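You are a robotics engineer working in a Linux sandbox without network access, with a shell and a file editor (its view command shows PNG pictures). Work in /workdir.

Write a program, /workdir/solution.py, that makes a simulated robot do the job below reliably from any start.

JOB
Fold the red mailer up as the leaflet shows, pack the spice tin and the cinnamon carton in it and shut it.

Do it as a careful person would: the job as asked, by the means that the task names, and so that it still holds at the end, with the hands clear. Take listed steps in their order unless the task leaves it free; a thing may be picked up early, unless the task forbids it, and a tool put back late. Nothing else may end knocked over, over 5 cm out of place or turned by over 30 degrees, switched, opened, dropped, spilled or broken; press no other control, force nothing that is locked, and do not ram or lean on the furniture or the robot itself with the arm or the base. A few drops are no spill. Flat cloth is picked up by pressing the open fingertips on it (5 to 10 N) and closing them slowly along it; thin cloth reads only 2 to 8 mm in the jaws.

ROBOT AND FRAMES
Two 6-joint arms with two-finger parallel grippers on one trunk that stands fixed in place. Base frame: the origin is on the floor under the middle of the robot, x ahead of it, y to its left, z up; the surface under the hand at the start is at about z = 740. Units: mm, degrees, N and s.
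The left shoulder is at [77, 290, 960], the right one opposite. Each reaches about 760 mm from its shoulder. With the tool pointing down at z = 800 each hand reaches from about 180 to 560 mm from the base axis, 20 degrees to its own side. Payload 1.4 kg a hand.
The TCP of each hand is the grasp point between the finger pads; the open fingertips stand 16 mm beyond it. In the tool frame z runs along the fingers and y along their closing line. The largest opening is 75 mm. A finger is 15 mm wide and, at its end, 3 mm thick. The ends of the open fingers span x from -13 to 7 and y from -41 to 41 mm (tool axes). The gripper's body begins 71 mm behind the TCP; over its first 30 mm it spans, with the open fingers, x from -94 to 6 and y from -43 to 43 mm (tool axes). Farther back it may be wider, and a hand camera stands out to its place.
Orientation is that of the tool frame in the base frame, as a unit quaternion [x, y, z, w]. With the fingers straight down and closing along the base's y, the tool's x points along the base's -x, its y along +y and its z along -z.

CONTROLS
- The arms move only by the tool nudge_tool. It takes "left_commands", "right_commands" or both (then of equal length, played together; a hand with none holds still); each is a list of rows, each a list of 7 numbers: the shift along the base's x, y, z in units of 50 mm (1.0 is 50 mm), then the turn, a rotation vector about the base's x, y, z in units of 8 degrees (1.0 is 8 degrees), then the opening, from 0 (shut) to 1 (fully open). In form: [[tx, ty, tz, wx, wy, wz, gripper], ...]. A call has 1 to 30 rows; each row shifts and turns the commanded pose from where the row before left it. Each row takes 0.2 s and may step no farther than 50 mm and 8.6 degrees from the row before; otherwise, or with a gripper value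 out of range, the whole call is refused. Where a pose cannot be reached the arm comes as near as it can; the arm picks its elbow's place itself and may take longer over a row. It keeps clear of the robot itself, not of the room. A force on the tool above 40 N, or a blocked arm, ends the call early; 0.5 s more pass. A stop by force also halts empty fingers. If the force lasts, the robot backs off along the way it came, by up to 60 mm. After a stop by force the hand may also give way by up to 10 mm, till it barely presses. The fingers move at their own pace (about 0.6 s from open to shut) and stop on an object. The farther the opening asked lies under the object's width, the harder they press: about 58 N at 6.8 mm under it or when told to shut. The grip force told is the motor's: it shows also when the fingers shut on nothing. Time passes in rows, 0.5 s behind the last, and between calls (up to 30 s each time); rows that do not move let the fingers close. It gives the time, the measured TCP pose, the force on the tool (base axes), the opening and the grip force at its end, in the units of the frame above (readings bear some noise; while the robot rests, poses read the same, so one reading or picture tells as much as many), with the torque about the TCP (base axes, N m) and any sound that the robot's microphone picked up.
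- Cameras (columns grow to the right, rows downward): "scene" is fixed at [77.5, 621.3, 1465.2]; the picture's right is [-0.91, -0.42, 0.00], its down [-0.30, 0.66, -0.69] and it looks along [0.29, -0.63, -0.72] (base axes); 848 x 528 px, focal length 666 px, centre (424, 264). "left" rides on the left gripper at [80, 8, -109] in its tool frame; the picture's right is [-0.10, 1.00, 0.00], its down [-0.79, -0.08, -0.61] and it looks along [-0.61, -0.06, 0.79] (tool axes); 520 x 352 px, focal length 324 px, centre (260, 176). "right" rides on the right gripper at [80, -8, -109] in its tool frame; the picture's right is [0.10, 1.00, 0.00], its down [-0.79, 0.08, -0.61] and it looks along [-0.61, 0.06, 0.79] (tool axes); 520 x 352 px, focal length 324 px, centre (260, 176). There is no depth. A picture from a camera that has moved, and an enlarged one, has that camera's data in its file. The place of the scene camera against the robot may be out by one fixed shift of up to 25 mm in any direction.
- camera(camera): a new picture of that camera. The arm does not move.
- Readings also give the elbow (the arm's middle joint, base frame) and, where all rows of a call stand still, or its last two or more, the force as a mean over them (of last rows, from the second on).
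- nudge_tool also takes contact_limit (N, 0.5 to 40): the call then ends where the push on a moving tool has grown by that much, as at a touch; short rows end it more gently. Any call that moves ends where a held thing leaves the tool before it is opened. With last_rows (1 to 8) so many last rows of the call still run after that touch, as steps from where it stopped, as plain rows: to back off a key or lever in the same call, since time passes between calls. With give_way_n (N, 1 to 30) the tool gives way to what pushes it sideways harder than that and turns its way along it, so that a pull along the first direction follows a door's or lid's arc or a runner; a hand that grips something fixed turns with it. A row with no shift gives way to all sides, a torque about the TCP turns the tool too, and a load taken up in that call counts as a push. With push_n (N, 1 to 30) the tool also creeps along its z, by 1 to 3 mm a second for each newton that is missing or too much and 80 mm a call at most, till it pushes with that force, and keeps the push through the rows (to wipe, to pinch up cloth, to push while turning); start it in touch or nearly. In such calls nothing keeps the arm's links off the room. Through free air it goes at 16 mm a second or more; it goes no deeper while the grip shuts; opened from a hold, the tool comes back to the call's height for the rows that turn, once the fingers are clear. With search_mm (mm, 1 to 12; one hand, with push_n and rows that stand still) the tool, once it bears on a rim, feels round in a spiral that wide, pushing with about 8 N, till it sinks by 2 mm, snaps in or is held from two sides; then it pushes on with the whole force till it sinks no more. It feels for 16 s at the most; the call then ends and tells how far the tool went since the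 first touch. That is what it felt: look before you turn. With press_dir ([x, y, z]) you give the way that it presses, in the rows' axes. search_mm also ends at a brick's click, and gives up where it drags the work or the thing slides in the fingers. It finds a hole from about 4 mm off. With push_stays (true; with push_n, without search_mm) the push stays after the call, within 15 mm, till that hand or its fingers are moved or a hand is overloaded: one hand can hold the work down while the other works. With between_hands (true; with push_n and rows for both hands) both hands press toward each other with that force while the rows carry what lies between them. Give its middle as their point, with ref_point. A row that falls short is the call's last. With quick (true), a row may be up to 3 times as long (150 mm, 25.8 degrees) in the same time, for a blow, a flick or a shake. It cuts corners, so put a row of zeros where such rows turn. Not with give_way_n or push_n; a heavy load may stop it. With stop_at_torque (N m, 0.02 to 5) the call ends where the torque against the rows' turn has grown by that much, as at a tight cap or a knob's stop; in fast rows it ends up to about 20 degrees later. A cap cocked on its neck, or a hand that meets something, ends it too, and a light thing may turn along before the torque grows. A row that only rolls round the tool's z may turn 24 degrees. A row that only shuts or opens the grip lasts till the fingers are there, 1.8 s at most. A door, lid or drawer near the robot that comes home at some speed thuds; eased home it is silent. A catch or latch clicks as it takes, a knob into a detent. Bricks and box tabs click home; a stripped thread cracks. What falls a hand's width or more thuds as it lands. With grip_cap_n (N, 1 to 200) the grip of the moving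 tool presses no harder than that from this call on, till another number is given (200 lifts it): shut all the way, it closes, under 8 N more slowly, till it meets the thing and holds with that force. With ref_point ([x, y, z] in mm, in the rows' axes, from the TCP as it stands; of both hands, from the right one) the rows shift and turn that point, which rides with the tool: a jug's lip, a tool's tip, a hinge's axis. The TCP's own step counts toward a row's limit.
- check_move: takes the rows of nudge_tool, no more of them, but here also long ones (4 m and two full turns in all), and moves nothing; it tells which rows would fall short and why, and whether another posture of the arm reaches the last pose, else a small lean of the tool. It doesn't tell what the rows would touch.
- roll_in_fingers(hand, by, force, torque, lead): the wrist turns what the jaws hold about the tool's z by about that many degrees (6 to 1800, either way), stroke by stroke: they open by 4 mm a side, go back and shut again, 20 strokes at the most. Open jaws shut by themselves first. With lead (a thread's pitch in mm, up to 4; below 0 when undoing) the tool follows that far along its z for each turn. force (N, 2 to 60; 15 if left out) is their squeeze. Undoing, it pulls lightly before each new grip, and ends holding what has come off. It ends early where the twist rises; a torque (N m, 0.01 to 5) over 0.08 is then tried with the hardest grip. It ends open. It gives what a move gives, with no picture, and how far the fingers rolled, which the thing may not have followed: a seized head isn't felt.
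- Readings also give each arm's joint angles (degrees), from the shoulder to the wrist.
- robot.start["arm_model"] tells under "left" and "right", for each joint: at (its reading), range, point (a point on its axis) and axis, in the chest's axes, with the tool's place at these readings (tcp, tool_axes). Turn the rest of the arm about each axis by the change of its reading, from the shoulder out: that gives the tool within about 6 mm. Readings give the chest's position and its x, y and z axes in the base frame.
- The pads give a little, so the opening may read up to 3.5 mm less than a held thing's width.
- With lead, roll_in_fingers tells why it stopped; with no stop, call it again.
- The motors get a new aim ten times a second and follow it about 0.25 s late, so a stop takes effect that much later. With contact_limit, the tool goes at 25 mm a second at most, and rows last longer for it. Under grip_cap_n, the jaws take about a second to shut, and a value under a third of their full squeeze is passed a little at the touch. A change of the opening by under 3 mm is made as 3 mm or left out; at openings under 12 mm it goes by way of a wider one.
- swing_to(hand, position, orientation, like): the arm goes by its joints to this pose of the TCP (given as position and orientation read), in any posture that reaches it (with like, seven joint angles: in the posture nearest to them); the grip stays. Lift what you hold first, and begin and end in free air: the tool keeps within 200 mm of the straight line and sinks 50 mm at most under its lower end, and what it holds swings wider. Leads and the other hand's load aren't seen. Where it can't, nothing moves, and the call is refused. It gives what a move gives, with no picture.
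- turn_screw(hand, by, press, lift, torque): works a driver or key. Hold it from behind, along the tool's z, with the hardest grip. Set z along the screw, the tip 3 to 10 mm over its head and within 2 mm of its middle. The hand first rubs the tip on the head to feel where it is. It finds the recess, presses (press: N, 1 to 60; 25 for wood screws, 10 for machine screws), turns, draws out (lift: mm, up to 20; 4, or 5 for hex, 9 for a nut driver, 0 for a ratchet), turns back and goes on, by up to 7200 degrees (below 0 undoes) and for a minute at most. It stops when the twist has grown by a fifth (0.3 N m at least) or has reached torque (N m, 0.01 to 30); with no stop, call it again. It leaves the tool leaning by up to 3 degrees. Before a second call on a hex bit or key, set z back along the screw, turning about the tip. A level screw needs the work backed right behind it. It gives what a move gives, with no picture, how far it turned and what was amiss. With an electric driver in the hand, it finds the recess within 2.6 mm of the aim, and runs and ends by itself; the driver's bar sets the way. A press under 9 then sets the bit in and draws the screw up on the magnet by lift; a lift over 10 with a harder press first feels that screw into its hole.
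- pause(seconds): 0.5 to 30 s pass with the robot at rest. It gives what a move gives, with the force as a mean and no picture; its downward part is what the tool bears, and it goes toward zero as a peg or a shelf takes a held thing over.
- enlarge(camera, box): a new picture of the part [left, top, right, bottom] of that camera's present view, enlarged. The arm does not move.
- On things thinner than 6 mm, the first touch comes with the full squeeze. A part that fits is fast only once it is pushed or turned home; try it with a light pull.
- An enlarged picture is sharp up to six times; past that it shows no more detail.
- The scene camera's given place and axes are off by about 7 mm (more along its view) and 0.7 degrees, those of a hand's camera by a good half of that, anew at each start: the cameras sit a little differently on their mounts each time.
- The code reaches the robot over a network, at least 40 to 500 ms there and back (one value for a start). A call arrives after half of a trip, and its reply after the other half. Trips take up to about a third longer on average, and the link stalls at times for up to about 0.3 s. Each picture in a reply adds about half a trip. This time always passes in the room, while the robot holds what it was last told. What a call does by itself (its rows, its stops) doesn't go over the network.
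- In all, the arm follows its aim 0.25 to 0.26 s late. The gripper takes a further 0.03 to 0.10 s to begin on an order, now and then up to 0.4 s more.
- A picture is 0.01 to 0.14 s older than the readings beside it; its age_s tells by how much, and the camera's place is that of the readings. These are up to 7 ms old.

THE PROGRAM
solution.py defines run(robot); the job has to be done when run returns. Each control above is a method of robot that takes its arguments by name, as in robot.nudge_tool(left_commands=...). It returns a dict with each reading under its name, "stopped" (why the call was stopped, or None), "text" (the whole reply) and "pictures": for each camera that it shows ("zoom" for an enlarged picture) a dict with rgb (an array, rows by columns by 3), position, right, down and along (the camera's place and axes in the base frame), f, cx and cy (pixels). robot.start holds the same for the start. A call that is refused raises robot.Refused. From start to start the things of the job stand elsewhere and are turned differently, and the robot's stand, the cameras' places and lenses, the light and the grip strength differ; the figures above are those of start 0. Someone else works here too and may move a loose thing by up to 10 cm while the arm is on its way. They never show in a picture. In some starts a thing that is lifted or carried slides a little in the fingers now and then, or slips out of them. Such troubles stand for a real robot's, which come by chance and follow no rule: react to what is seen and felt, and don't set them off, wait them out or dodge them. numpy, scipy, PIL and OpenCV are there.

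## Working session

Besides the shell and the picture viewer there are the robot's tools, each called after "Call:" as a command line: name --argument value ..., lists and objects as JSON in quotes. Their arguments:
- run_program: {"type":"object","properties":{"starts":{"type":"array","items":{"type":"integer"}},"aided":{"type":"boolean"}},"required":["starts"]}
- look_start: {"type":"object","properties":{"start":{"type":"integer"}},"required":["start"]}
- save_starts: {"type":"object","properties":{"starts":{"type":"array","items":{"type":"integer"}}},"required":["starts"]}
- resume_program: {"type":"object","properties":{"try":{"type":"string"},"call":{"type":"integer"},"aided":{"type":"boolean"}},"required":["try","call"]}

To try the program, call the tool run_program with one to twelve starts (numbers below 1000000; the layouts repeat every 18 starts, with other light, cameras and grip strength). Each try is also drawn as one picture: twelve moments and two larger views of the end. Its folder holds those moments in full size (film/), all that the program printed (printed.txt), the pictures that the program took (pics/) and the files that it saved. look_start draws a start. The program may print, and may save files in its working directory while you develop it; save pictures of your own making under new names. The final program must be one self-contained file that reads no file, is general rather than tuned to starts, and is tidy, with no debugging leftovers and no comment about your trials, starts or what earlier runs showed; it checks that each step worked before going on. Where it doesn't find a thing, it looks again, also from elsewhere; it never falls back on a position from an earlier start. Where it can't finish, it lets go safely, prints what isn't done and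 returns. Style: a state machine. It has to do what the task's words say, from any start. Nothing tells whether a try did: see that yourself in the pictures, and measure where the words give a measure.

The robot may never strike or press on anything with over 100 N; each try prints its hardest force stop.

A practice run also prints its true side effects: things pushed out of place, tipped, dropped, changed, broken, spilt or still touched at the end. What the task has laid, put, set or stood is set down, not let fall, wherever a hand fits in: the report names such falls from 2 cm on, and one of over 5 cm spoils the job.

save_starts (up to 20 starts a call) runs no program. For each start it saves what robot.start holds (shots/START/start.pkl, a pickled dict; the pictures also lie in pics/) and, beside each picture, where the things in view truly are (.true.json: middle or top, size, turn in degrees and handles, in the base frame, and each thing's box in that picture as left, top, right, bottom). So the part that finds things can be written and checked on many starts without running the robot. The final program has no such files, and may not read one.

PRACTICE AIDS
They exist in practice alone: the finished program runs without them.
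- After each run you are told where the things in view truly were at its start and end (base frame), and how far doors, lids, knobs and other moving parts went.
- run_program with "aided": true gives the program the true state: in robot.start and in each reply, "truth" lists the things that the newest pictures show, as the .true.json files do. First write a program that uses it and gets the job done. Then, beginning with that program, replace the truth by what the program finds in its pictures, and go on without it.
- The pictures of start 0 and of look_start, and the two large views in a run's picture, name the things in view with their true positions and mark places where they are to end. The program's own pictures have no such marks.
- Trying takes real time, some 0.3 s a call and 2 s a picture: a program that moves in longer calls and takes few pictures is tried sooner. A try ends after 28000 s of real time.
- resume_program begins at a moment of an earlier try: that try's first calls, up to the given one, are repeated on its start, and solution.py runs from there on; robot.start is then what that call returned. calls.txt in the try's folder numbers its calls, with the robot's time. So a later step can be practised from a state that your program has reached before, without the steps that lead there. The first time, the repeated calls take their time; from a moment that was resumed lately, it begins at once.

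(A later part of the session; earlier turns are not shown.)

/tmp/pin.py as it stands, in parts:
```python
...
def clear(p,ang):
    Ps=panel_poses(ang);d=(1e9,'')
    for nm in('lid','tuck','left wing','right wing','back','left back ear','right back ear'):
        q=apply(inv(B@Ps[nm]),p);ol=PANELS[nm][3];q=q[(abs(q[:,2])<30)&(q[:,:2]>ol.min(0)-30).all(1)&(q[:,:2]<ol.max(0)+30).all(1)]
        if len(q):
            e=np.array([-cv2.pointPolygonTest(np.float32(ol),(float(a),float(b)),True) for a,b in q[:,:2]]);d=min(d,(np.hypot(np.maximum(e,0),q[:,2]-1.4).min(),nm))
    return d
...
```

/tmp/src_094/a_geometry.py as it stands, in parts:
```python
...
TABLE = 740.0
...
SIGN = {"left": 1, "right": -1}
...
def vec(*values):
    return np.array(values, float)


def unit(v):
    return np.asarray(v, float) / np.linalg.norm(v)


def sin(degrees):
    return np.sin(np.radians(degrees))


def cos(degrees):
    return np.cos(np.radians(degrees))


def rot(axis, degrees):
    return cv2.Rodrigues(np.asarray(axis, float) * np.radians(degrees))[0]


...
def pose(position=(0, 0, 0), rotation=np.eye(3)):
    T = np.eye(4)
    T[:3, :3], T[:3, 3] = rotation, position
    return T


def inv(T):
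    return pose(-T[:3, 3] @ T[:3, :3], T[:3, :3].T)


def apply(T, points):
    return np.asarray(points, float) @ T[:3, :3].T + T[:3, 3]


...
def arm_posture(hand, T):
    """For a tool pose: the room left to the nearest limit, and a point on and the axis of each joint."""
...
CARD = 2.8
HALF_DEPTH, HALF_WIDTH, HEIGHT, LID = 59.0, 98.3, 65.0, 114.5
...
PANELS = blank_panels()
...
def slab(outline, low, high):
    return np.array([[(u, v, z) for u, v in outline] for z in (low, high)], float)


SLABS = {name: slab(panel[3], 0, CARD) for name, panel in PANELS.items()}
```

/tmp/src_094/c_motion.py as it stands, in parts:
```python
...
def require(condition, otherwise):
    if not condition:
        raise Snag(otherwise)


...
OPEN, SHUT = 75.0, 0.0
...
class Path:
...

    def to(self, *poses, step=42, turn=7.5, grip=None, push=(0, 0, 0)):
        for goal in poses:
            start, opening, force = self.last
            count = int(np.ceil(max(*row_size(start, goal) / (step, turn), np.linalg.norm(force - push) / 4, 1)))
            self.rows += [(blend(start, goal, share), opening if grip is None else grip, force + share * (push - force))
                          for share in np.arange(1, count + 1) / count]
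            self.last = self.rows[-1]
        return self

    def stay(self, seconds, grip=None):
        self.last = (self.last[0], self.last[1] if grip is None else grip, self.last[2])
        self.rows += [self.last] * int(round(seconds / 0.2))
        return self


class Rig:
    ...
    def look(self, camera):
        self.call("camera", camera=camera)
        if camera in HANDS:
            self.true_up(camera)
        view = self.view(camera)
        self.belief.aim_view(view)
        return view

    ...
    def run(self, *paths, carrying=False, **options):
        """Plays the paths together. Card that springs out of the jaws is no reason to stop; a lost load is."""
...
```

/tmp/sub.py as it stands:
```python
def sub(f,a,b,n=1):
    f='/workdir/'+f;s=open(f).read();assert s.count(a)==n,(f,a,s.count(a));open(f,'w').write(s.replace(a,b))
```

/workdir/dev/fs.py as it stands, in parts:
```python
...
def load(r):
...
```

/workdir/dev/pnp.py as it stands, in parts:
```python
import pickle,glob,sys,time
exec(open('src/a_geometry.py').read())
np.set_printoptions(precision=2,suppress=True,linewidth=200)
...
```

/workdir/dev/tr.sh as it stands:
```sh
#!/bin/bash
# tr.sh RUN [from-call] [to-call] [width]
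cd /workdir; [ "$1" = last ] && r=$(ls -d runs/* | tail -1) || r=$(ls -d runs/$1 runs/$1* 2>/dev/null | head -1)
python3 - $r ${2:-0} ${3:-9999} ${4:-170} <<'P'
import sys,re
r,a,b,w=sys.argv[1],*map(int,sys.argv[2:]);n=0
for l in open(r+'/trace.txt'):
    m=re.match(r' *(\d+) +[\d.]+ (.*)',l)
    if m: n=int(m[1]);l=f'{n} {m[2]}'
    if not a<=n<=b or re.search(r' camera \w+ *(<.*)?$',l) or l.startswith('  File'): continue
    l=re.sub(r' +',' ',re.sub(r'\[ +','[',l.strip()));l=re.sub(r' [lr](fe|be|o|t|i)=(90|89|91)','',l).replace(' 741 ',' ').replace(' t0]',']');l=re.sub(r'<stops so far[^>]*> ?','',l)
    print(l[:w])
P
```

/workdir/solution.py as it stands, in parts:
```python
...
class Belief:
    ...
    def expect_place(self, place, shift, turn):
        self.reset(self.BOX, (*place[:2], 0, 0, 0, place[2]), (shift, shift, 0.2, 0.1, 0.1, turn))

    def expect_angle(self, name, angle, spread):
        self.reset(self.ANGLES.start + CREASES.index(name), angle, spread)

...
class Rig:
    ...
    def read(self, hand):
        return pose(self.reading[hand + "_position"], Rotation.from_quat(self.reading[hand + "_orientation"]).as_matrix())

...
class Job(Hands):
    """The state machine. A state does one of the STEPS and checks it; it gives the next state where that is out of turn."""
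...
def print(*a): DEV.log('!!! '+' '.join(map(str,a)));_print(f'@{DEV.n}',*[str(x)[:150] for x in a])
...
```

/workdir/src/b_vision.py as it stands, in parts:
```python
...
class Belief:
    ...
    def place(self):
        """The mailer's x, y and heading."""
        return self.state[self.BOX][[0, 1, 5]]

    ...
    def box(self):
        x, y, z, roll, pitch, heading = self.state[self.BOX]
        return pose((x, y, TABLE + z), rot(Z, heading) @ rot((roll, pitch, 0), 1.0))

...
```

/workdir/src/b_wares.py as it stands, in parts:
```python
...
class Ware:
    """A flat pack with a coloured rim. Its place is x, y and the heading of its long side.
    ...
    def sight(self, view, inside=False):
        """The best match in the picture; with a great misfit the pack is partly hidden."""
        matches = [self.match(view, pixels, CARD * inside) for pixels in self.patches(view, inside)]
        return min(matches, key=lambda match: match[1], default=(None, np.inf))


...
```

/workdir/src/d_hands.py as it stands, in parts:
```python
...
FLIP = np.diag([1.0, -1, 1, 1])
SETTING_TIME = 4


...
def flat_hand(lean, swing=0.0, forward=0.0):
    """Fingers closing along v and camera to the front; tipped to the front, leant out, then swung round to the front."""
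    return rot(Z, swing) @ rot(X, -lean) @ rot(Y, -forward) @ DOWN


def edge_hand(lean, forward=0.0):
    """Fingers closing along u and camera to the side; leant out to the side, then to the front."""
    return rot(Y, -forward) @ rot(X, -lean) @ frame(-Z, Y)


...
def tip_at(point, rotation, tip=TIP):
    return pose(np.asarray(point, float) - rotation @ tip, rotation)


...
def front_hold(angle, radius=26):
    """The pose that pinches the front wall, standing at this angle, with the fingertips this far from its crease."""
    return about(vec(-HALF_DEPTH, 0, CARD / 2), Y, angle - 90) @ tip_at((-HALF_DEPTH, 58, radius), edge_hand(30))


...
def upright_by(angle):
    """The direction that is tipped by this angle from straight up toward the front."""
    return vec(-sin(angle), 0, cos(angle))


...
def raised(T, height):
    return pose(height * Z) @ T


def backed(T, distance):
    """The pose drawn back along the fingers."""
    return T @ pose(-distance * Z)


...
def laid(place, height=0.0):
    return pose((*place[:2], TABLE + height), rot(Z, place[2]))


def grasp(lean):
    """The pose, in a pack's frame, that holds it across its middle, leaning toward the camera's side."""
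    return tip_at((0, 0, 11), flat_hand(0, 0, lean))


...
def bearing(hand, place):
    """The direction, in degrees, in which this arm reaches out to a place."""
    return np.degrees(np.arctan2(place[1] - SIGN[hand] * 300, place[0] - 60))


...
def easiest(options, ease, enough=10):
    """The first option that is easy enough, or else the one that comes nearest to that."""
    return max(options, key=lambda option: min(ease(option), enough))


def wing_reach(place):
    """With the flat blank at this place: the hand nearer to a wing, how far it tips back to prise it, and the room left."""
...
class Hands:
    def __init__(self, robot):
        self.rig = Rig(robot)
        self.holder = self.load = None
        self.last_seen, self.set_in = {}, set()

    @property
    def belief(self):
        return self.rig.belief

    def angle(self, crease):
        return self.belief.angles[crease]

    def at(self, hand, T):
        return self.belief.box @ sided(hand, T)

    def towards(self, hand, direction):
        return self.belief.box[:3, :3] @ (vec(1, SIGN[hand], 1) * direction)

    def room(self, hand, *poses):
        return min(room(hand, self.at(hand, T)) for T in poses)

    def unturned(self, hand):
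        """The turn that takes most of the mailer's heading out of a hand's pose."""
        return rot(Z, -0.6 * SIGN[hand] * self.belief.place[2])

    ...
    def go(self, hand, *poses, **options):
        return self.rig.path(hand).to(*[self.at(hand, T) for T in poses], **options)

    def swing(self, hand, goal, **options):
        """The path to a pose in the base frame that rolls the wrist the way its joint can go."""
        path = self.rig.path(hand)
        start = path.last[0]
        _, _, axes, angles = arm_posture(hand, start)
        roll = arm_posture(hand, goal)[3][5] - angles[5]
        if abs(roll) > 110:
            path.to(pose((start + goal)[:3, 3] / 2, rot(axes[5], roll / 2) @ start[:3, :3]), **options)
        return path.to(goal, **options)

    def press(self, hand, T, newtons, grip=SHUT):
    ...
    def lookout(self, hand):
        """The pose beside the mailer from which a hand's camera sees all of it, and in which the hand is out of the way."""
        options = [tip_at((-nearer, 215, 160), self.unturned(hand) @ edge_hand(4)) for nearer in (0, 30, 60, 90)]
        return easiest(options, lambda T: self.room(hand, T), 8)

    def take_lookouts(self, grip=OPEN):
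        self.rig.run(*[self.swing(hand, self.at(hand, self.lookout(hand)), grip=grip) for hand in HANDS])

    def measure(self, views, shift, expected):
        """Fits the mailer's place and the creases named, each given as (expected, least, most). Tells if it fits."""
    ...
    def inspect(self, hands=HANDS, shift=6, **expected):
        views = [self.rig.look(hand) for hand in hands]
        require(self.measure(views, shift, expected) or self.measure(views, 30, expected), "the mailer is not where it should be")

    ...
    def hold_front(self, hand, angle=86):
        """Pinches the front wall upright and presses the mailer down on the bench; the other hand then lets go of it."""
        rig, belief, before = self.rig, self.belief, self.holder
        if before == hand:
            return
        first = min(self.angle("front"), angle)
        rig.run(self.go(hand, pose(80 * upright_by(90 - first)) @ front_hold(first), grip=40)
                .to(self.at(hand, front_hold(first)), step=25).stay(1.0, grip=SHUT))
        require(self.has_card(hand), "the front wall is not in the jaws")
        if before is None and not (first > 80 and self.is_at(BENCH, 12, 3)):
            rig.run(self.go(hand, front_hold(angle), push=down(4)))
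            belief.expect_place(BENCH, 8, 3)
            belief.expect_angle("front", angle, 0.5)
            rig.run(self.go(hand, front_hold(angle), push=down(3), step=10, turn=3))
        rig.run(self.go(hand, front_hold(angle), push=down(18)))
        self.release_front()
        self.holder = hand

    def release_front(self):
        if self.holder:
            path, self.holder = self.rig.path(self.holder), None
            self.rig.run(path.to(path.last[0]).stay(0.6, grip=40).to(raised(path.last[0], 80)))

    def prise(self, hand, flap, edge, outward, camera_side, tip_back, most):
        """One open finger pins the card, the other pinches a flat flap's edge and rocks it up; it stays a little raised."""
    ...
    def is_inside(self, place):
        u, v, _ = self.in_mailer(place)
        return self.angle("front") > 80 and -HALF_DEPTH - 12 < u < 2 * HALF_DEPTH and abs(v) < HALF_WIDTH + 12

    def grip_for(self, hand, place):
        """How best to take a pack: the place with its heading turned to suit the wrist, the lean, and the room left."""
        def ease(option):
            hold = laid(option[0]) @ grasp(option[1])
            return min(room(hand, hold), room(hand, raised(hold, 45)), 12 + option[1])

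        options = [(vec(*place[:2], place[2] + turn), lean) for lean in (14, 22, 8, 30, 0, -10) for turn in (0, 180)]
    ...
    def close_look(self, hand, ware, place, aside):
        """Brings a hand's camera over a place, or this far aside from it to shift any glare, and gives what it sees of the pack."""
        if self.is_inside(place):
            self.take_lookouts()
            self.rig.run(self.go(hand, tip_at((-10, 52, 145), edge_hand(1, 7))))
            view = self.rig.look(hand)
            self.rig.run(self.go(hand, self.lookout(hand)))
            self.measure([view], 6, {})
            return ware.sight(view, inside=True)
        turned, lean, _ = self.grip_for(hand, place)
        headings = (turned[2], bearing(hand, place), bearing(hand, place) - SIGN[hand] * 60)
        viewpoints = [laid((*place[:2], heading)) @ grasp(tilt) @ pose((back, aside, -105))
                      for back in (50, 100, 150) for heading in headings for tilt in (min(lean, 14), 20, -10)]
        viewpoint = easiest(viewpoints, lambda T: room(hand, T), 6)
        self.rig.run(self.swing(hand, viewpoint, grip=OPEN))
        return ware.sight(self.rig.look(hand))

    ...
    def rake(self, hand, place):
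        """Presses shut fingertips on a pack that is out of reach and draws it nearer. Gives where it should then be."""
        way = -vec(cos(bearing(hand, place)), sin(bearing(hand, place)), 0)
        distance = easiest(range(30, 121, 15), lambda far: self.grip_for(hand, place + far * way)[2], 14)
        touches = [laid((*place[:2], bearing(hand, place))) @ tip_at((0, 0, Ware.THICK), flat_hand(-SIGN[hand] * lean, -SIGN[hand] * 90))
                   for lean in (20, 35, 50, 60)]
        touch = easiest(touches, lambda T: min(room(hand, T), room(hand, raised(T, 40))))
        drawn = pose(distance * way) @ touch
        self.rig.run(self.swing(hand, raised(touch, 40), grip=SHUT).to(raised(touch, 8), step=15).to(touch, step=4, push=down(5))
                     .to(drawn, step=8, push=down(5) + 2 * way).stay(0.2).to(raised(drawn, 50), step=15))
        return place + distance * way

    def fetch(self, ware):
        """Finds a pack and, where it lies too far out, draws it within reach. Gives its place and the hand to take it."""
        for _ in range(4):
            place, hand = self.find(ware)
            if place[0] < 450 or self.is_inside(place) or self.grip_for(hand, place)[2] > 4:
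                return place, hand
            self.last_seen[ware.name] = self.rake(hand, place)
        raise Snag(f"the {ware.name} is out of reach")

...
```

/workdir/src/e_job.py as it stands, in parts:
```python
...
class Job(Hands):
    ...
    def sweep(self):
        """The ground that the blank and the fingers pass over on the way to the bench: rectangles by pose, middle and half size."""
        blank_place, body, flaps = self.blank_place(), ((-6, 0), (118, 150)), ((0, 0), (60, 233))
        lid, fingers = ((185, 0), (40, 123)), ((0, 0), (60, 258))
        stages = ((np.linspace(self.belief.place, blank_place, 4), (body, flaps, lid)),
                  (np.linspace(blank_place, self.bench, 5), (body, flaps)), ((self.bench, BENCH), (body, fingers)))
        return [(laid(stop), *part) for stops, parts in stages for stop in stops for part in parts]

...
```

```bash
cd /workdir; cat /tmp/sub.py; cat > /tmp/e1.py <<'E'
import sys; sys.path.insert(0,'/tmp')
from sub import sub
sub('src/a_geometry.py','''SLABS = {name: slab(panel[3], 0, CARD) for name, panel in PANELS.items()}
''','''SLABS = {name: slab(panel[3], 0, CARD) for name, panel in PANELS.items()}

# The open box, its upright lid and the wings as blocks (middle, half size); the open hand as balls (x, y, z, radius).
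BLOCKS = np.array([((0, 0, 33), (62, 100, 35)), ((59, 0, 150), (8, 88, 90)), ((59, 0, 120), (8, 144, 56))])
BALLS = np.array([(x, side * y, z, radius) for side in (1, -1) for x, y, z, radius in (
    (-3, 39, 6, 10), (-5, 42, -25, 15), (-10, 43, -58, 19), (-66, 18, -80, 30), (-25, 18, -95, 28),
    (85, 0, -115, 30), (35, 0, -120, 28), (-44, 0, -135, 36))])


def gap_to_box(hand, T, box):
    """How far the hand and the forearm keep from the open box at this pose."""
    elbow, fore_end, wrist = arm_posture(hand, T)[1][2:5]
    balls = np.vstack([apply(T, BALLS[:, :3]), wrist, np.linspace(fore_end, elbow, 5)])
    outside = np.maximum(abs(apply(inv(box), balls)[:, None] - BLOCKS[:, 0]) - BLOCKS[:, 1], 0)
    return (np.linalg.norm(outside, axis=2).min(1) - np.r_[BALLS[:, 3], [36] * 6]).min()
''')
sub('src/d_hands.py','''    def unturned(self, hand):''','''    def gap(self, hand, *poses):
        """How far poses of the base frame keep from the box, once that stands."""
        return min(gap_to_box(hand, T, self.belief.box) for T in poses) if self.is_box else np.inf

    def ease(self, hand, *poses):
        return min(self.gap(hand, *poses) / 2, *[room(hand, T) for T in poses])

    def unturned(self, hand):''')
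sub('src/d_hands.py','''    def angle(self, crease):''','''    @property
    def is_box(self):
        return self.angle("front") > 80 and self.angle("right outer") > 80

    def angle(self, crease):''')
sub('src/d_hands.py','''        """The path to a pose in the base frame that rolls the wrist the way its joint can go."""
        path = self.rig.path(hand)
        start = path.last[0]
        _, _, axes, angles = arm_posture(hand, start)
        roll = arm_posture(hand, goal)[3][5] - angles[5]
        if abs(roll) > 110:
            path.to(pose((start + goal)[:3, 3] / 2, rot(axes[5], roll / 2) @ start[:3, :3]), **options)
        return path.to(goal, **options)
''','''        """The path to a pose in the base frame that rolls the wrist the way its joint can go, and keeps off the box."""
        def route(aside):
            a, b = pose(aside) @ start, pose(aside) @ goal
            _, _, axes, angles = arm_posture(hand, a)
            roll = arm_posture(hand, b)[3][5] - angles[5]
            half_way = [pose((a + b)[:3, 3] / 2, rot(axes[5], roll / 2) @ a[:3, :3])] * int(abs(roll) > 110)
            stops = [a, *half_way, b, goal] if aside.any() else [*half_way, goal]
            return self.rig.path(hand).to(*stops, **options)

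        start = self.rig.row[hand][0]
        direct, enough = route(np.zeros(3)), min(self.gap(hand, start, goal) - 4, 12)
        if self.gap(hand, *direct.poses) >= enough:
            return direct
        detours = [route(vec(0, SIGN[hand] * out, up)) for out in (50, 100, 150) for up in (0, 50)]
        routes = [direct] + [path for path in detours if min(room(hand, T) for T in path.poses) > 0]
        return easiest(routes, lambda path: self.gap(hand, *path.poses), enough)
''')
sub('src/c_motion.py','''    def to(self, *poses, step=42''','''    @property
    def poses(self):
        return [row[0] for row in self.rows]

    def to(self, *poses, step=42''')
sub('src/d_hands.py','''return self.angle("front") > 80 and -HALF_DEPTH - 12''','''return self.is_box and -HALF_DEPTH - 12''')
sub('src/d_hands.py','''            return min(room(hand, hold), room(hand, raised(hold, 45)), 12 + option[1])
''','''            return min(self.ease(hand, hold, raised(hold, 45)), self.gap(hand, backed(hold, 45)) / 2, 12 + option[1])
''')
sub('src/d_hands.py','''            self.take_lookouts()
            self.rig.run(self.go(hand, tip_at((-10, 52, 145), edge_hand(1, 7))))
            view = self.rig.look(hand)
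            self.rig.run(self.go(hand, self.lookout(hand)))
            self.measure([view], 6, {})
            return ware.sight(view, inside=True)
''','''            self.take_lookouts()
            self.inspect([hand], 12)
            self.rig.run(self.go(hand, *[tip_at((-22, v, 145), edge_hand(1, 7)) for v in (170, 52)]))
            view = self.rig.look(hand)
            self.rig.run(self.go(hand, tip_at((-22, 170, 145), edge_hand(1, 7)), self.lookout(hand)))
            require(self.measure([view], 6, {}) or self.measure([view], 30, {}), "the mailer has moved")
            return ware.sight(view, inside=True)
''')
sub('src/d_hands.py','''        viewpoint = easiest(viewpoints, lambda T: room(hand, T), 6)
''','''        viewpoint = easiest(viewpoints, lambda T: min(room(hand, T), self.gap(hand, T) / 3), 6)
''')
sub('src/d_hands.py','''        """Presses shut fingertips on a pack that is out of reach and draws it nearer. Gives where it should then be."""
        way = -vec(cos(bearing(hand, place)), sin(bearing(hand, place)), 0)
''','''        """Presses shut fingertips on a pack that is hard to get at and draws it clear. Gives where it should then be."""
        way = unit(vec(360, SIGN[hand] * 360, place[2]) - place)
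''')
sub('src/d_hands.py','''        touches = [laid((*place[:2], bearing(hand, place))) @ tip_at((0, 0, Ware.THICK), flat_hand(-SIGN[hand] * lean, -SIGN[hand] * 90))
                   for lean in (20, 35, 50, 60)]
        touch = easiest(touches, lambda T: min(room(hand, T), room(hand, raised(T, 40))))
''','''        rotations = [rot(Z, bearing(hand, place) - SIGN[hand] * swing) @ flat_hand(-SIGN[hand] * lean, -SIGN[hand] * roll)
                     for swing in (0, 45, 90) for roll in (90, 150, 30) for lean in (20, 35, 50, 60, 0)]
        touches = [tip_at((*place[:2], TABLE + Ware.THICK), rotation) for rotation in rotations]
        touch = easiest(touches, lambda T: self.ease(hand, T, raised(T, 40), pose(distance * way) @ T))
''')
E
python3 /tmp/e1.py; sed -n 1,80p dev/mock.py
```

```text
def sub(f,a,b,n=1):
    f='/workdir/'+f;s=open(f).read();assert s.count(a)==n,(f,a,s.count(a));open(f,'w').write(s.replace(a,b))
"""mock.py start [start ...]: runs solution.py against an ideal kinematic robot and reports tight clearances"""
import sys,os,pickle,json,numpy as np,cv2
sys.dont_write_bytecode=True
G={'__name__':'sol'};exec(compile(open('/workdir/solution.py').read(),'/workdir/solution.py','exec'),G);globals().update({k:v for k,v in G.items() if not k.startswith('__') and k!='print'})
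exec(open('/workdir/dev/hand.py').read());G['STIFFNESS']=G['STIFFNESS']*1e6
class Mock:
    class Refused(Exception): pass
    def __init__(s,n):
        s.start=pickle.load(open(f'/workdir/shots/{n}/start.pkl','rb'));s.start.pop('truth',None);s.r={k:v for k,v in s.start.items() if k!='pictures'}
        tr={t['name']:t for c in('scene','left','right') for t in json.load(open(f'/workdir/shots/{n}/pics/000_{c}.true.json'))['things']}
        m=tr['red mailer'];s.B0=pose((*m['centre'][:2],740),rot(Z,m['yaw']+90));s.items={k:[pose(tr[k]['centre'],rot(Z,tr[k]['yaw'])),tr[k]['size']] for k in('spice tin','cinnamon carton')}
        s.T={h:pose(s.r[h+'_position'],Rotation.from_quat(s.r[h+'_orientation']).as_matrix()) for h in HANDS};s.w={h:75. for h in HANDS}
        s.M={h:inv(s.T[h])@View(h,s.start['pictures'][h]).told for h in HANDS};s.t=0;s.worst={};s.held={};s.pics=0
    def reply(s,**k):
        r=dict(time_s=s.t,stopped=None,heard='click',text='',pictures={})
        for h in HANDS: r.update({h+'_position':s.T[h][:3,3].tolist(),h+'_orientation':Rotation.from_matrix(s.T[h][:3,:3]).as_quat().tolist(),h+'_gripper_width':max(s.w[h],s.items[s.held[h][0]][1][1]-1 if h in s.held else 2.5),h+'_wrist_force':[0,0,0],h+'_ft_torque':[0,0,0],h+'_finger_force':0})
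        return {**r,**k}
    def note(s,what,d):
        f=sys._getframe();names=[]
        while f: 
            if f.f_code.co_filename.endswith('solution.py'): names.append(f.f_code.co_name)
            f=f.f_back
        names=[n for n in names if n not in('f','call','run','send','braced','try_run','step','traced','work','carry')]
        k=('/'.join(names[::-1]),what)
        if d<s.worst.get(k,(1e9,))[0]: s.worst[k]=(d,G['DEV'].n+1)
    def nudge_tool(s,**kw):
        n=max(len(kw.get(h+'_commands',[])) for h in HANDS);assert 1<=n<=30;g=G['DEV'].job.rig
        for i in range(n):
            for h in HANDS:
                if h+'_commands' in kw:
                    c=np.array(kw[h+'_commands'][i]);assert np.linalg.norm(c[:3])<=1 and np.linalg.norm(c[3:6])*8<=8.6 and 0<=c[6]<=1
                    w0=s.w[h];s.T[h]=pose(s.T[h][:3,3]+50*c[:3],rot(c[3:6],8)@s.T[h][:3,:3]);s.w[h]=75*c[6]
                    if s.w[h]>44 and h in s.held: T=s.items[s.held.pop(h)[0]][0];T[:3,:3]=rot(Z,np.degrees(np.arctan2(T[1,0],T[0,0])));T[2,3]=750+2.8*(abs(T[1,3])<100)
                    elif h not in s.held and s.w[h]<40 and w0>45:
                        for k,(T,sz) in s.items.items():
                            if np.linalg.norm(T[:3,3]-s.T[h][:3,3])<30: s.held[h]=(k,inv(s.T[h])@T)
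                    if s.w[h]<5 and h not in s.held:
                        for k,(T,sz) in s.items.items():
                            if box_dist(apply(inv(T),apply(g.belief.true_tool(h,s.T[h]),TIP))[None],0,np.array(sz)/2)[0]<9: T[:2,3]+=50*c[:2]*(abs(c[2])<.1)
                    if h in s.held: s.items[s.held[h][0]][0]=s.T[h]@s.held[h][1]
            P={h:hand_points(h,s.T[h],s.w[h]) for h in HANDS}
            for h in HANDS:
                if h+'_commands' not in kw: continue
                p,far=P[h];s.note(h+' reach',arm_posture(h,s.T[h])[0]*4)
                s.note(h+' table',p[far,2].min()-740)
                s.note(h+' plate',box_dist(p,vec(20,0,855),vec(130,445,22)).min())
                s.note(h+' leaflet',np.where(abs(p[:,1])<330,(np.vstack(np.concatenate(folded_slabs(s.B0,{}),1))[:,0].max()+15+np.minimum(p[:,2]-740,300)*.55-p[:,0])*.87,999).min())
                if g.belief.place.any() and g.belief.angles['back']>60:
                    Ps=panel_poses(g.belief.angles);d=1e9
                    for nm in('lid','tuck','left wing','right wing'):
                        q=apply(inv(g.belief.box@Ps[nm]),p);ol=PANELS[nm][3];q=q[(abs(q[:,2])<25)&(q[:,:2]>ol.min(0)-20).all(1)&(q[:,:2]<ol.max(0)+20).all(1)]
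                        if len(q):
                            e=np.array([-cv2.pointPolygonTest(np.float32(ol),(float(a),float(b)),True) for a,b in q[:,:2]]);d=min(d,np.hypot(np.maximum(e,0),q[:,2]-1.4).min())
                    s.note(h+' lid',d)
                for k,(T,sz) in s.items.items():
                    if h not in s.held: s.note(h+' '+k,box_dist(apply(inv(T),p[far]),0,np.array(sz)/2).min())
            s.note('hands',cKDTree(P['left'][0]).query(P['right'][0])[0].min())
        s.t+=.2*n+.7;return s.reply()
    def pause(s,seconds): s.t+=seconds+.2;return s.reply()
    def enlarge(s,camera,box): return s.reply()
    def camera(s,camera):
        s.t+=.4;s.pics+=1;p=dict(s.start['pictures'][camera]);b=G['DEV'].job.belief
        if camera!='scene':
            C=s.T[camera]@s.M[camera];p.update(position=C[:3,3],right=C[:3,0],down=C[:3,1],along=C[:3,2])
        v=View(camera,p);b.aim_view(v);im=np.zeros_like(p['rgb']);im[:]=(140,175,145)
        im[v.silhouette(folded_slabs(b.box if s.pics>5 else s.B0,b.angles))>0]=(150,45,42)
        for k,(T,sz) in s.items.items():
            if b.angles['lid']>15: continue
            for f,col in((1,(205,160,40) if 'tin' in k else(25,80,45)),(.75,(225,220,205))):
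                im[v.silhouette([apply(T,[(a*sz[0]/2*f,c*sz[1]/2*f,z) for a in(-1,1) for c in(-1,1) for z in((-10,10) if f==1 else(10,))])])>0]=col
        p['rgb']=cv2.GaussianBlur(im,(0,0),.7);return s.reply(pictures={camera:p})
_insp=Hands.inspect
def insp(self,hands=HANDS,shift=6,**e):
    for k,v in e.items(): self.belief.expect_angle(k.replace('_',' '),v[0],5)
    if 'lid' in e and e['lid'][0]==5: self.belief.expect_angle('lid',0,5)
    return _insp(self,hands,shift,**e)
Hands.inspect=insp
D=os.environ.get('MOCKDIR','/tmp/mock');os.makedirs(D,exist_ok=True);os.chdir(D);allw={}
for n in sys.argv[1:]:
    m=Mock(n);print('start',n,end=' ');G['run'](m);print(f'{m.t:.0f}s {G["DEV"].n} calls {m.pics} pics')
```

```bash
cd /workdir; cat > /tmp/e2.py <<'E'
import sys; sys.path.insert(0,'/tmp')
from sub import sub
sub('src/d_hands.py','''        rotations = [rot(Z, bearing(hand, place) - SIGN[hand] * swing) @ flat_hand(-SIGN[hand] * lean, -SIGN[hand] * roll)
                     for swing in (0, 45, 90) for roll in (90, 150, 30) for lean in (20, 35, 50, 60, 0)]
''','''        rotations = [rot(Z, bearing(hand, place)) @ rot(Y, -lean) @ flat_hand(0, -SIGN[hand] * roll)
                     for roll in (90, 135, 45, 0) for lean in (20, 35, 50, 60, 0)]
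''')
E
python3 /tmp/e2.py; python3 dev/build.py --final; cat > /tmp/map.py <<'E'
import sys,pickle,numpy as np,time
G={'__name__':'sol'};exec(open('/workdir/solution.py').read(),G);globals().update(G)
class R: start=pickle.load(open('/workdir/shots/0/start.pkl','rb'))
j=Job(R());b=j.belief;b.expect_place((390,0,0),1,1)
for n in ('front','back','right outer','left outer'): b.expect_angle(n,90,1)
def rake_ease(hand,place):
    way = unit(vec(360, SIGN[hand] * 360, place[2]) - place)
    distance = easiest(range(30, 121, 15), lambda far: j.grip_for(hand, place + far * way)[2], 14)
    rotations = [rot(Z, bearing(hand, place)) @ rot(Y, -lean) @ flat_hand(0, -SIGN[hand] * roll) for roll in (90, 135, 45, 0) for lean in (20, 35, 50, 60, 0)]
    touches = [tip_at((*place[:2], TABLE + Ware.THICK), rotation) for rotation in rotations]
    return max(j.ease(hand, T, raised(T, 40), pose(distance * way) @ T) for T in touches)
def view_ease(hand,place):
    turned, lean, _ = j.grip_for(hand, place)
    headings = (turned[2], bearing(hand, place), bearing(hand, place) - SIGN[hand] * 60)
    viewpoints = [laid((*place[:2], heading)) @ grasp(tilt) @ pose((back, 0, -105)) for back in (50, 100, 150) for heading in headings for tilt in (min(lean, 14), 20, -10)]
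    T=easiest(viewpoints, lambda T: min(room(hand, T), j.gap(hand, T) / 3), 6)
    j.rig.row[hand]=(j.at(hand,j.lookout(hand)),75,np.zeros(3))
    return min(room(hand, T), j.gap(hand, T) / 3), j.gap(hand,*j.swing(hand,T).poses)
t=time.time()
print('y\\x: worst grip ease/rake ease/view ease/swing gap')
xs=range(220,661,55);print('   ',*['%13d'%x for x in xs])
for y in (140,180,220,260,320,400,500,600):
    out=[]
    for x in xs:
        g=[j.grip_for('left',vec(x,y,h))[2] for h in range(0,180,30)];v=np.array([view_ease('left',vec(x,y,h)) for h in range(0,180,45)]).min(0)
        out.append('%3.0f/%2.0f/%2.0f/%3.0f'%(min(g),min(rake_ease('left',vec(x,y,60)),99),min(v[0],99),min(v[1],99)))
    print(y,*['%13s'%o for o in out])
print(time.time()-t)
E
python3 /tmp/map.py
```

```text
y\x: worst grip ease/rake ease/view ease/swing gap
              220           275           330           385           440           495           550           605           660
140   1/10/20/ 44   4/19/19/ 44  -4/17/14/ 27  -8/ 7/ 9/ 26 -14/ 2/ 9/ 26  -9/-5/ 8/ 24 -13/ 0/ 8/ 29 -17/ 5/ 7/ 19 -42/18/ 7/ 20
180   1/ 9/20/ 47   4/16/17/ 48  11/19/13/ 38   7/16/10/ 24  -7/ 8/ 7/ 20  -6/ 9/ 9/ 27 -11/15/ 7/ 31 -13/19/ 8/ 23 -41/27/11/ 16
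220   1/ 4/20/ 49   4/25/30/ 47  10/27/18/ 44  10/25/15/ 22   6/17/ 6/ 19   6/13/ 8/ 23  -4/31/ 7/ 27 -13/33/12/ 21 -40/39/14/ 25
260   1/-1/16/ 49   4/29/30/ 48  16/31/23/ 47  13/33/ 6/ 19  15/32/ 7/ 21   9/29/17/ 22   8/38/ 7/ 15 -14/46/11/ 42 -41/44/16/ 42
320   1/ 9/ 9/ 49   4/29/14/ 48  16/39/16/ 47  24/44/11/ 34  11/51/25/ 44  18/58/ 7/ 20  13/61/10/ 29 -14/52/ 8/ 27 -41/49/17/ 50
400   1/-2/20/ 52   4/27/17/ 51  16/37/23/ 51  15/43/22/ 50  12/52/16/ 47  11/61/19/ 48  10/63/ 7/ 48 -13/58/ 7/ 50 -40/45/12/ 55
500   1/-2/20/ 59   4/14/12/ 55  16/37/ 7/ 53  26/41/21/ 55  26/61/17/ 54  17/59/24/ 53  -3/56/ 6/ 52 -26/59/ 8/ 55 -50/45/ 8/ 53
600   1/-2/19/ 60   4/19/26/ 60  16/35/20/ 58  10/49/16/ 57  17/61/10/ 59  -5/56/11/ 58 -29/62/ 9/ 60 -52/47/ 6/ 60 -76/31/ 8/ 59
25.204451322555542
```

```bash
cd /workdir; cat > /tmp/e3.py <<'E'
import sys; sys.path.insert(0,'/tmp')
from sub import sub
sub('src/d_hands.py','if place[0] < 450 or self.is_inside(place)','if place[0] < 310 or self.is_inside(place)')
sub('src/d_hands.py','''        """Finds a pack and, where it lies too far out, draws it within reach. Gives its place and the hand to take it."""''','''        """Finds a pack and, where it lies too far out or too near the box, draws it clear. Gives its place and the hand."""''')
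sub('src/d_hands.py','''        rig.run(self.go(hand, pose(80 * upright_by(90 - first)) @ front_hold(first), grip=40)
                .to(self.at(hand, front_hold(first)), step=25).stay(1.0, grip=SHUT))
''','''        above = pose(80 * upright_by(90 - first)) @ front_hold(first)
        rig.run(self.go(hand, *[pose(ROUND_THE_LID) @ above] * self.is_box, above, grip=40)
                .to(self.at(hand, front_hold(first)), step=25).stay(1.0, grip=SHUT))
''')
sub('src/d_hands.py','''            path, self.holder = self.rig.path(self.holder), None
            self.rig.run(path.to(path.last[0]).stay(0.6, grip=40).to(raised(path.last[0], 80)))
''','''            path, self.holder = self.rig.path(self.holder), None
            path.to(path.last[0]).stay(0.6, grip=40).to(raised(path.last[0], 80))
            self.rig.run(path.to(pose(self.towards(path.hand, ROUND_THE_LID) * self.is_box) @ path.last[0]))
''')
sub('src/d_hands.py','''SETTING_TIME = 4
''','''ROUND_THE_LID = vec(0, 110, 30)
SETTING_TIME = 4
''')
sub('src/d_hands.py','''        return self.angle("front") > 80 and self.angle("right outer") > 80
''','''        return bool(self.angle("front") > 80 and self.angle("right outer") > 80)
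''')
E
python3 /tmp/e3.py; python3 dev/build.py; time dev/mk2.sh 0 1 3 4 9 12 13 16 | cut -c1-150
```

```text
start 0 @353 The mailer is folded, packed and shut.
again {'crease_back': 4}
start 1 @385 The mailer is folded, packed and shut.
again {'crease_back': 4, 'pack_carton': 3}
start 3 @375 The mailer is folded, packed and shut.
again {'crease_back': 4, 'pack_carton': 3}
start 4 @374 The mailer is folded, packed and shut.
again {'crease_back': 4, 'pack_carton': 3}
start 9 @370 The mailer is folded, packed and shut.
again {'crease_back': 4, 'pack_carton': 3}
start 12 @373 The mailer is folded, packed and shut.
again {'crease_back': 4, 'pack_carton': 3}
start 13 @378 The mailer is folded, packed and shut.
again {'crease_back': 4, 'pack_carton': 3}
start 16 @380 The mailer is folded, packed and shut.
again {'crease_back': 4, 'pack_carton': 3}

raise_front/scoop_front left plate 1:-0@159 0:1@139 3:1@149 16:1@157 9:2@149 (7)
right_wall/lock_wall/seat_wall hands 12:8@222 0:11@214 4:11@222 3:12@224 16:12@232 (5)
pack_tin/pack/slide right lid 16:3@259 13:4@247 1:5@259 9:5@249 0:8@239 (7)
pack_carton/pack/put_in/set_down right lid 0:0@258 1:0@278 3:0@268 4:0@266 9:0@268 (8)
raise_back right cinnamon carton 9:7@57 1:10@67 (2)
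pack_carton/pack/put_in right lid 13:5@268 3:6@266 1:7@276 9:9@266 (4)
pack_carton/pack/slide right lid 1:0@290 3:0@280 13:1@282 9:4@275 16:4@285 (7)
fold_tuck right reach 1:4@319 9:9@304 13:9@312 3:10@309 (4)
raise_back left spice tin 3:2@57 4:4@55 (2)
left_ears/fold_ears left spice tin 3:9@176 (1)
right_ears/fold_ears right cinnamon carton 9:9@162 (1)
bend_back/swing_lid left leaflet 16:-14@80 (1)
crease_back/swing_lid left leaflet 16:8@88 (1)
left_wall/lock_wall/prop_back left leaflet 16:9@191 (1)
real	1m49.684s
user	3m28.997s
sys	0m3.917s
```

```bash
cd /workdir; cat > /tmp/e4.py <<'E'
import sys; sys.path.insert(0,'/tmp')
from sub import sub
sub('src/e_job.py','''        lid, fingers = ((185, 0), (40, 123)), ((0, 0), (60, 258))
        stages = ((np.linspace(self.belief.place, blank_place, 4), (body, flaps, lid)),
''','''        lid, fingers = ((185, 0), (40, 123)), ((0, 0), (60, 258))
        scoop = ((185, SIGN[wing_reach(blank_place)[0]] * 175), (45, 32))
        stages = ((np.linspace(self.belief.place, blank_place, 4), (body, flaps, lid)), ((blank_place,), (scoop,)),
''')
E
python3 /tmp/e4.py; python3 dev/build.py; time dev/mk2.sh 1 2 3 4 5 6 7 9 | cut -c1-150; python3 dev/build.py --resume 094_start129 208 --stop fold_tuck
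```

```text
start 1 @385 The mailer is folded, packed and shut.
again {'crease_back': 4, 'pack_carton': 3}
start 2 @378 The mailer is folded, packed and shut.
again {'crease_back': 4, 'pack_carton': 3}
start 3 @385 The mailer is folded, packed and shut.
again {'crease_back': 4, 'pack_carton': 3}
start 4 @384 The mailer is folded, packed and shut.
again {'crease_back': 4, 'pack_carton': 3}
start 5 @363 The mailer is folded, packed and shut.
again {'crease_back': 4}
start 6 @363 The mailer is folded, packed and shut.
again {'crease_back': 4}
start 7 @380 The mailer is folded, packed and shut.
again {'crease_back': 4, 'pack_carton': 3}
start 9 @370 The mailer is folded, packed and shut.
again {'crease_back': 4, 'pack_carton': 3}

raise_front/scoop_front left plate 1:-0@159 3:1@159 7:1@159 2:2@157 5:2@149 (7)
pack_tin/pack/slide right lid 5:3@249 6:3@249 1:4@259 2:4@257 7:4@259 (8)
pack_carton/pack/put_in right lid 3:6@276 7:6@276 1:7@276 6:7@266 2:8@274 (7)
pack_carton/pack/put_in/set_down right lid 1:0@278 2:0@276 3:0@278 4:0@276 5:0@268 (8)
pack_carton/pack/slide right lid 3:0@290 7:1@285 1:3@290 2:4@283 9:4@275 (6)
fold_tuck right reach 1:5@319 7:8@314 3:9@319 9:9@304 (4)
bend_back/swing_lid left leaflet 2:-1@80 (1)
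right_wall/lock_wall/seat_wall hands 3:11@234 4:11@232 (2)
raise_back right cinnamon carton 9:7@57 (1)
right_ears/fold_ears right cinnamon carton 9:9@162 (1)
runs/094_start129
real	1m42.046s
user	3m12.036s
sys	0m2.952s
```

Call:
resume_program --try "094_start129" --call 208 --aided true

```text
start 129: the program ran to its end; ended at 601 s after 61 calls; force stops 0; side effects: none; picture: runs/095_start129/film.png
truly, at the start (base frame, mm): red mailer middle [373.0, 64.0, 741.0], turned -92.0 degrees; spice tin middle [556.0, 281.0, 750.0], turned -125.0 degrees; cinnamon carton middle [507.0, -249.0, 750.0], turned 164.0 degrees; red mailer left inner wall middle [382.0, 266.0, 741.0], turned to 0.0 degrees (shut 90.0, open 0.0); red mailer left wall top middle [381.0, 231.0, 741.0], turned to 0.0 degrees (shut 90.0, open 0.0); red mailer left front ear middle [289.0, 189.0, 741.0], turned to -0.0 degrees (shut 90.0, open 0.0); red mailer right inner wall middle [365.0, -138.0, 741.0], turned to 0.0 degrees (shut 90.0, open 0.0); red mailer left outer wall middle [379.0, 195.0, 741.0], turned to -0.0 degrees (shut 90.0, open 0.0); red mailer right wall top middle [366.0, -103.0, 741.0], turned to 0.0 degrees (shut 90.0, open 0.0)
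truly, at the end (base frame, mm): red mailer middle [395.0, 9.0, 741.0], turned -89.0 degrees; spice tin middle [382.0, 15.0, 753.0], turned -89.0 degrees; red mailer inside top [399.0, 9.0, 743.0], turned -89.0 degrees; cinnamon carton middle [430.0, -9.0, 753.0], turned -89.0 degrees; red mailer right lid wing middle [458.0, -101.0, 864.0], turned to 0.0 degrees (shut 90.0, open 0.0); red mailer left lid wing middle [452.0, 121.0, 865.0], turned to 4.1 degrees (shut 90.0, open 0.0); red mailer tuck flap middle [458.0, 10.0, 950.0], turned to -0.6 degrees (shut 90.0, open 0.0); red mailer left wall top middle [393.0, 104.0, 806.0], turned to 90.8 degrees (shut 90.0, open 0.0); red mailer right wall top middle [396.0, -86.0, 806.0], turned to 92.7 degrees (shut 90.0, open 0.0); red mailer left outer wall middle [393.0, 107.0, 774.0], turned to 89.6 degrees (shut 90.0, open 0.0); red mailer right outer wall middle [397.0, -90.0, 774.0], turned to 89.6 degrees (shut 90.0, open 0.0); red mailer left inner wall middle [393.0, 100.0, 774.0], turned to 88.6 degrees (shut 90.0, open 0.0); red mailer left front ear middle [360.0, 103.0, 773.0], turned to 89.5 degrees (shut 90.0, open 0.0); red mailer left back ear middle [426.0, 104.0, 773.0], turned to 89.5 degrees (shut 90.0, open 0.0); red mailer lid middle [456.0, 10.0, 864.0], turned to -0.6 degrees (shut 90.0, open 0.0); red mailer right inner wall middle [396.0, -83.0, 774.0], turned to 86.7 degrees (shut 90.0, open 0.0)
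truly, parts that move: red mailer left inner wall turns from 90 (shut) to 0 (open) degrees: 0 at the start, 0 to 108.2 on the way, 88.6 at the end; red mailer left wall top turns from 90 (shut) to 0 (open) degrees: 0 at the start, 0 to 96.6 on the way, 90.8 at the end; red mailer left front ear turns from 90 (shut) to 0 (open) degrees: -0 at the start, -0 to 165.1 on the way, 89.5 at the end; red mailer right inner wall turns from 90 (shut) to 0 (open) degrees: 0 at the start, 0 to 104.9 on the way, 86.7 at the end; red mailer left outer wall turns from 90 (shut) to 0 (open) degrees: -0 at the start, -0 to 90.4 on the way, 89.6 at the end; red mailer right wall top turns from 90 (shut) to 0 (open) degrees: 0 at the start, -0.7 to 99.1 on the way, 92.7 at the end; red mailer right outer wall turns from 90 (shut) to 0 (open) degrees: -0 at the start, -0.4 to 90.4 on the way, 89.6 at the end; red mailer front wall turns from 90 (shut) to 0 (open) degrees: 0 at the start, 0 to 102.5 on the way, 89.3 at the end
@265 Stopped: . Not done: fold the tuck flap, fold the lid's right wing, fold the lid's left wing, lower the lid, tuck the flap in, press the lid shut
again {'centre': 4, 'bend_back': 2, 'crease_back': 2}
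```

```bash
cd /workdir; dev/tr.sh 095 208 232 170
```

```text
209 close_look l:[101 275 102] lag[1 1 -1] F[-3 0 0] w75 [394 10 2] BW=89 carton[501 -329 750 165 0] FW=89 LBE=90 LFE=90 LIW=88 LLW=2 LOW=90 LWT=91 RBE=90 RFE=90 RIW=87 R
sight spice left [563.2 240.4 55.8] mis 1.4 err [3.2 -3.6]
211 put_in r:[0 -214 158] lag[0 -1 2] F[0 1 0] w75 [394 10 2]
fit r127 [393.3 3.1 1. ] f=90 b=90 lw=2
213 put_in r:[-4 -333 157] lag[4 -2 3] F[2 1 1] w75 [394 10 2]
214 take l:[173 234 13] lag[1 0 -2] F[-3 1 1] w75 [394 10 2]
215 take l:[172 233 11] lag[2 1 0] F[3 1 2] w51 [394 10 2] tin[558 245 750 -124 0]
216 take l:[170 234 27] lag[4 1 6] F[0 0 -3] w51 [394 10 2] tin[556 246 765 -124 1]
217 put_in l:[-23 250 33] lag[3 0 2] F[3 1 -2] w51 [394 10 2] LLW=4 tin[363 257 772 -88 2]
218 put_in l:[-4 2 103] lag[2 2 0] F[-5 6 -1] w51 [394 10 2] tin[391 9 841 -89 8]in[-3 -1 101]
219 put_in l:[-2 3 32] lag[3 1 1] F[0 -1 1] w51 [394 10 2] tin[392 11 770 -88 9]in[-2 1 30]
220 set_down l:[-4 6 19] lag[5 -2 0] F[-1 1 4] w51 [393 10 2] tin[390 14 757 -88 9]in[-3 4 17]
221 set_down l:[-11 4 85] lag[1 0 3] F[1 -1 -2] w57 [392 9 2] tin[389 13 753 -89 0]in[-3 4 13]
222 put_in l:[-1 213 159] lag[1 2 1] F[1 -1 0] w57 [392 9 2]
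--- pack_tin @222
223 take_lookouts l:[-1 213 159] lag[1 2 1] F[2 -2 -1] w74 r:[0 -214 158] lag[0 -1 2] F[-6 -2 -3] w75 [392 9 2]
fit l155 [391.3 2.2 1.3] f=90 b=89 lw=2
225 close_look l:[-24 51 145] lag[2 1 0] F[-4 5 -1] w74 [392 9 2]
227 close_look l:[-1 215 159] lag[1 0 1] F[-5 1 -2] w74 [392 9 2]
fit l77 [392.2 -0.1 1.1] f=90 b=89 lw=2
sight spice left [387.7 3.2 90.3] mis 1.4 err [-1.3 -9.8]
228 slide l:[4 1 14] lag[-2 2 -2] F[-1 2 0] w0 [392 9 2] tin[367 12 753 -89 0]in[-25 4 13]
229 slide l:[-4 214 160] lag[4 1 0] F[6 -3 1] w0 [392 9 2] tin[365 12 753 -88 0]in[-27 4 13]
--- pack_tin @229
230 take_lookouts l:[-5 216 160] lag[5 -1 0] F[0 0 -1] w75 r:[0 -212 158] lag[0 -3 2] F[3 1 1] w75 [392 9 2]
fit r123 [391.6 0.9 0.2] f=90 b=89 lw=2
232 close_look r:[-23 -51 143] lag[1 -1 2] F[-4 -5 -1] w75 [392 9 2]
```

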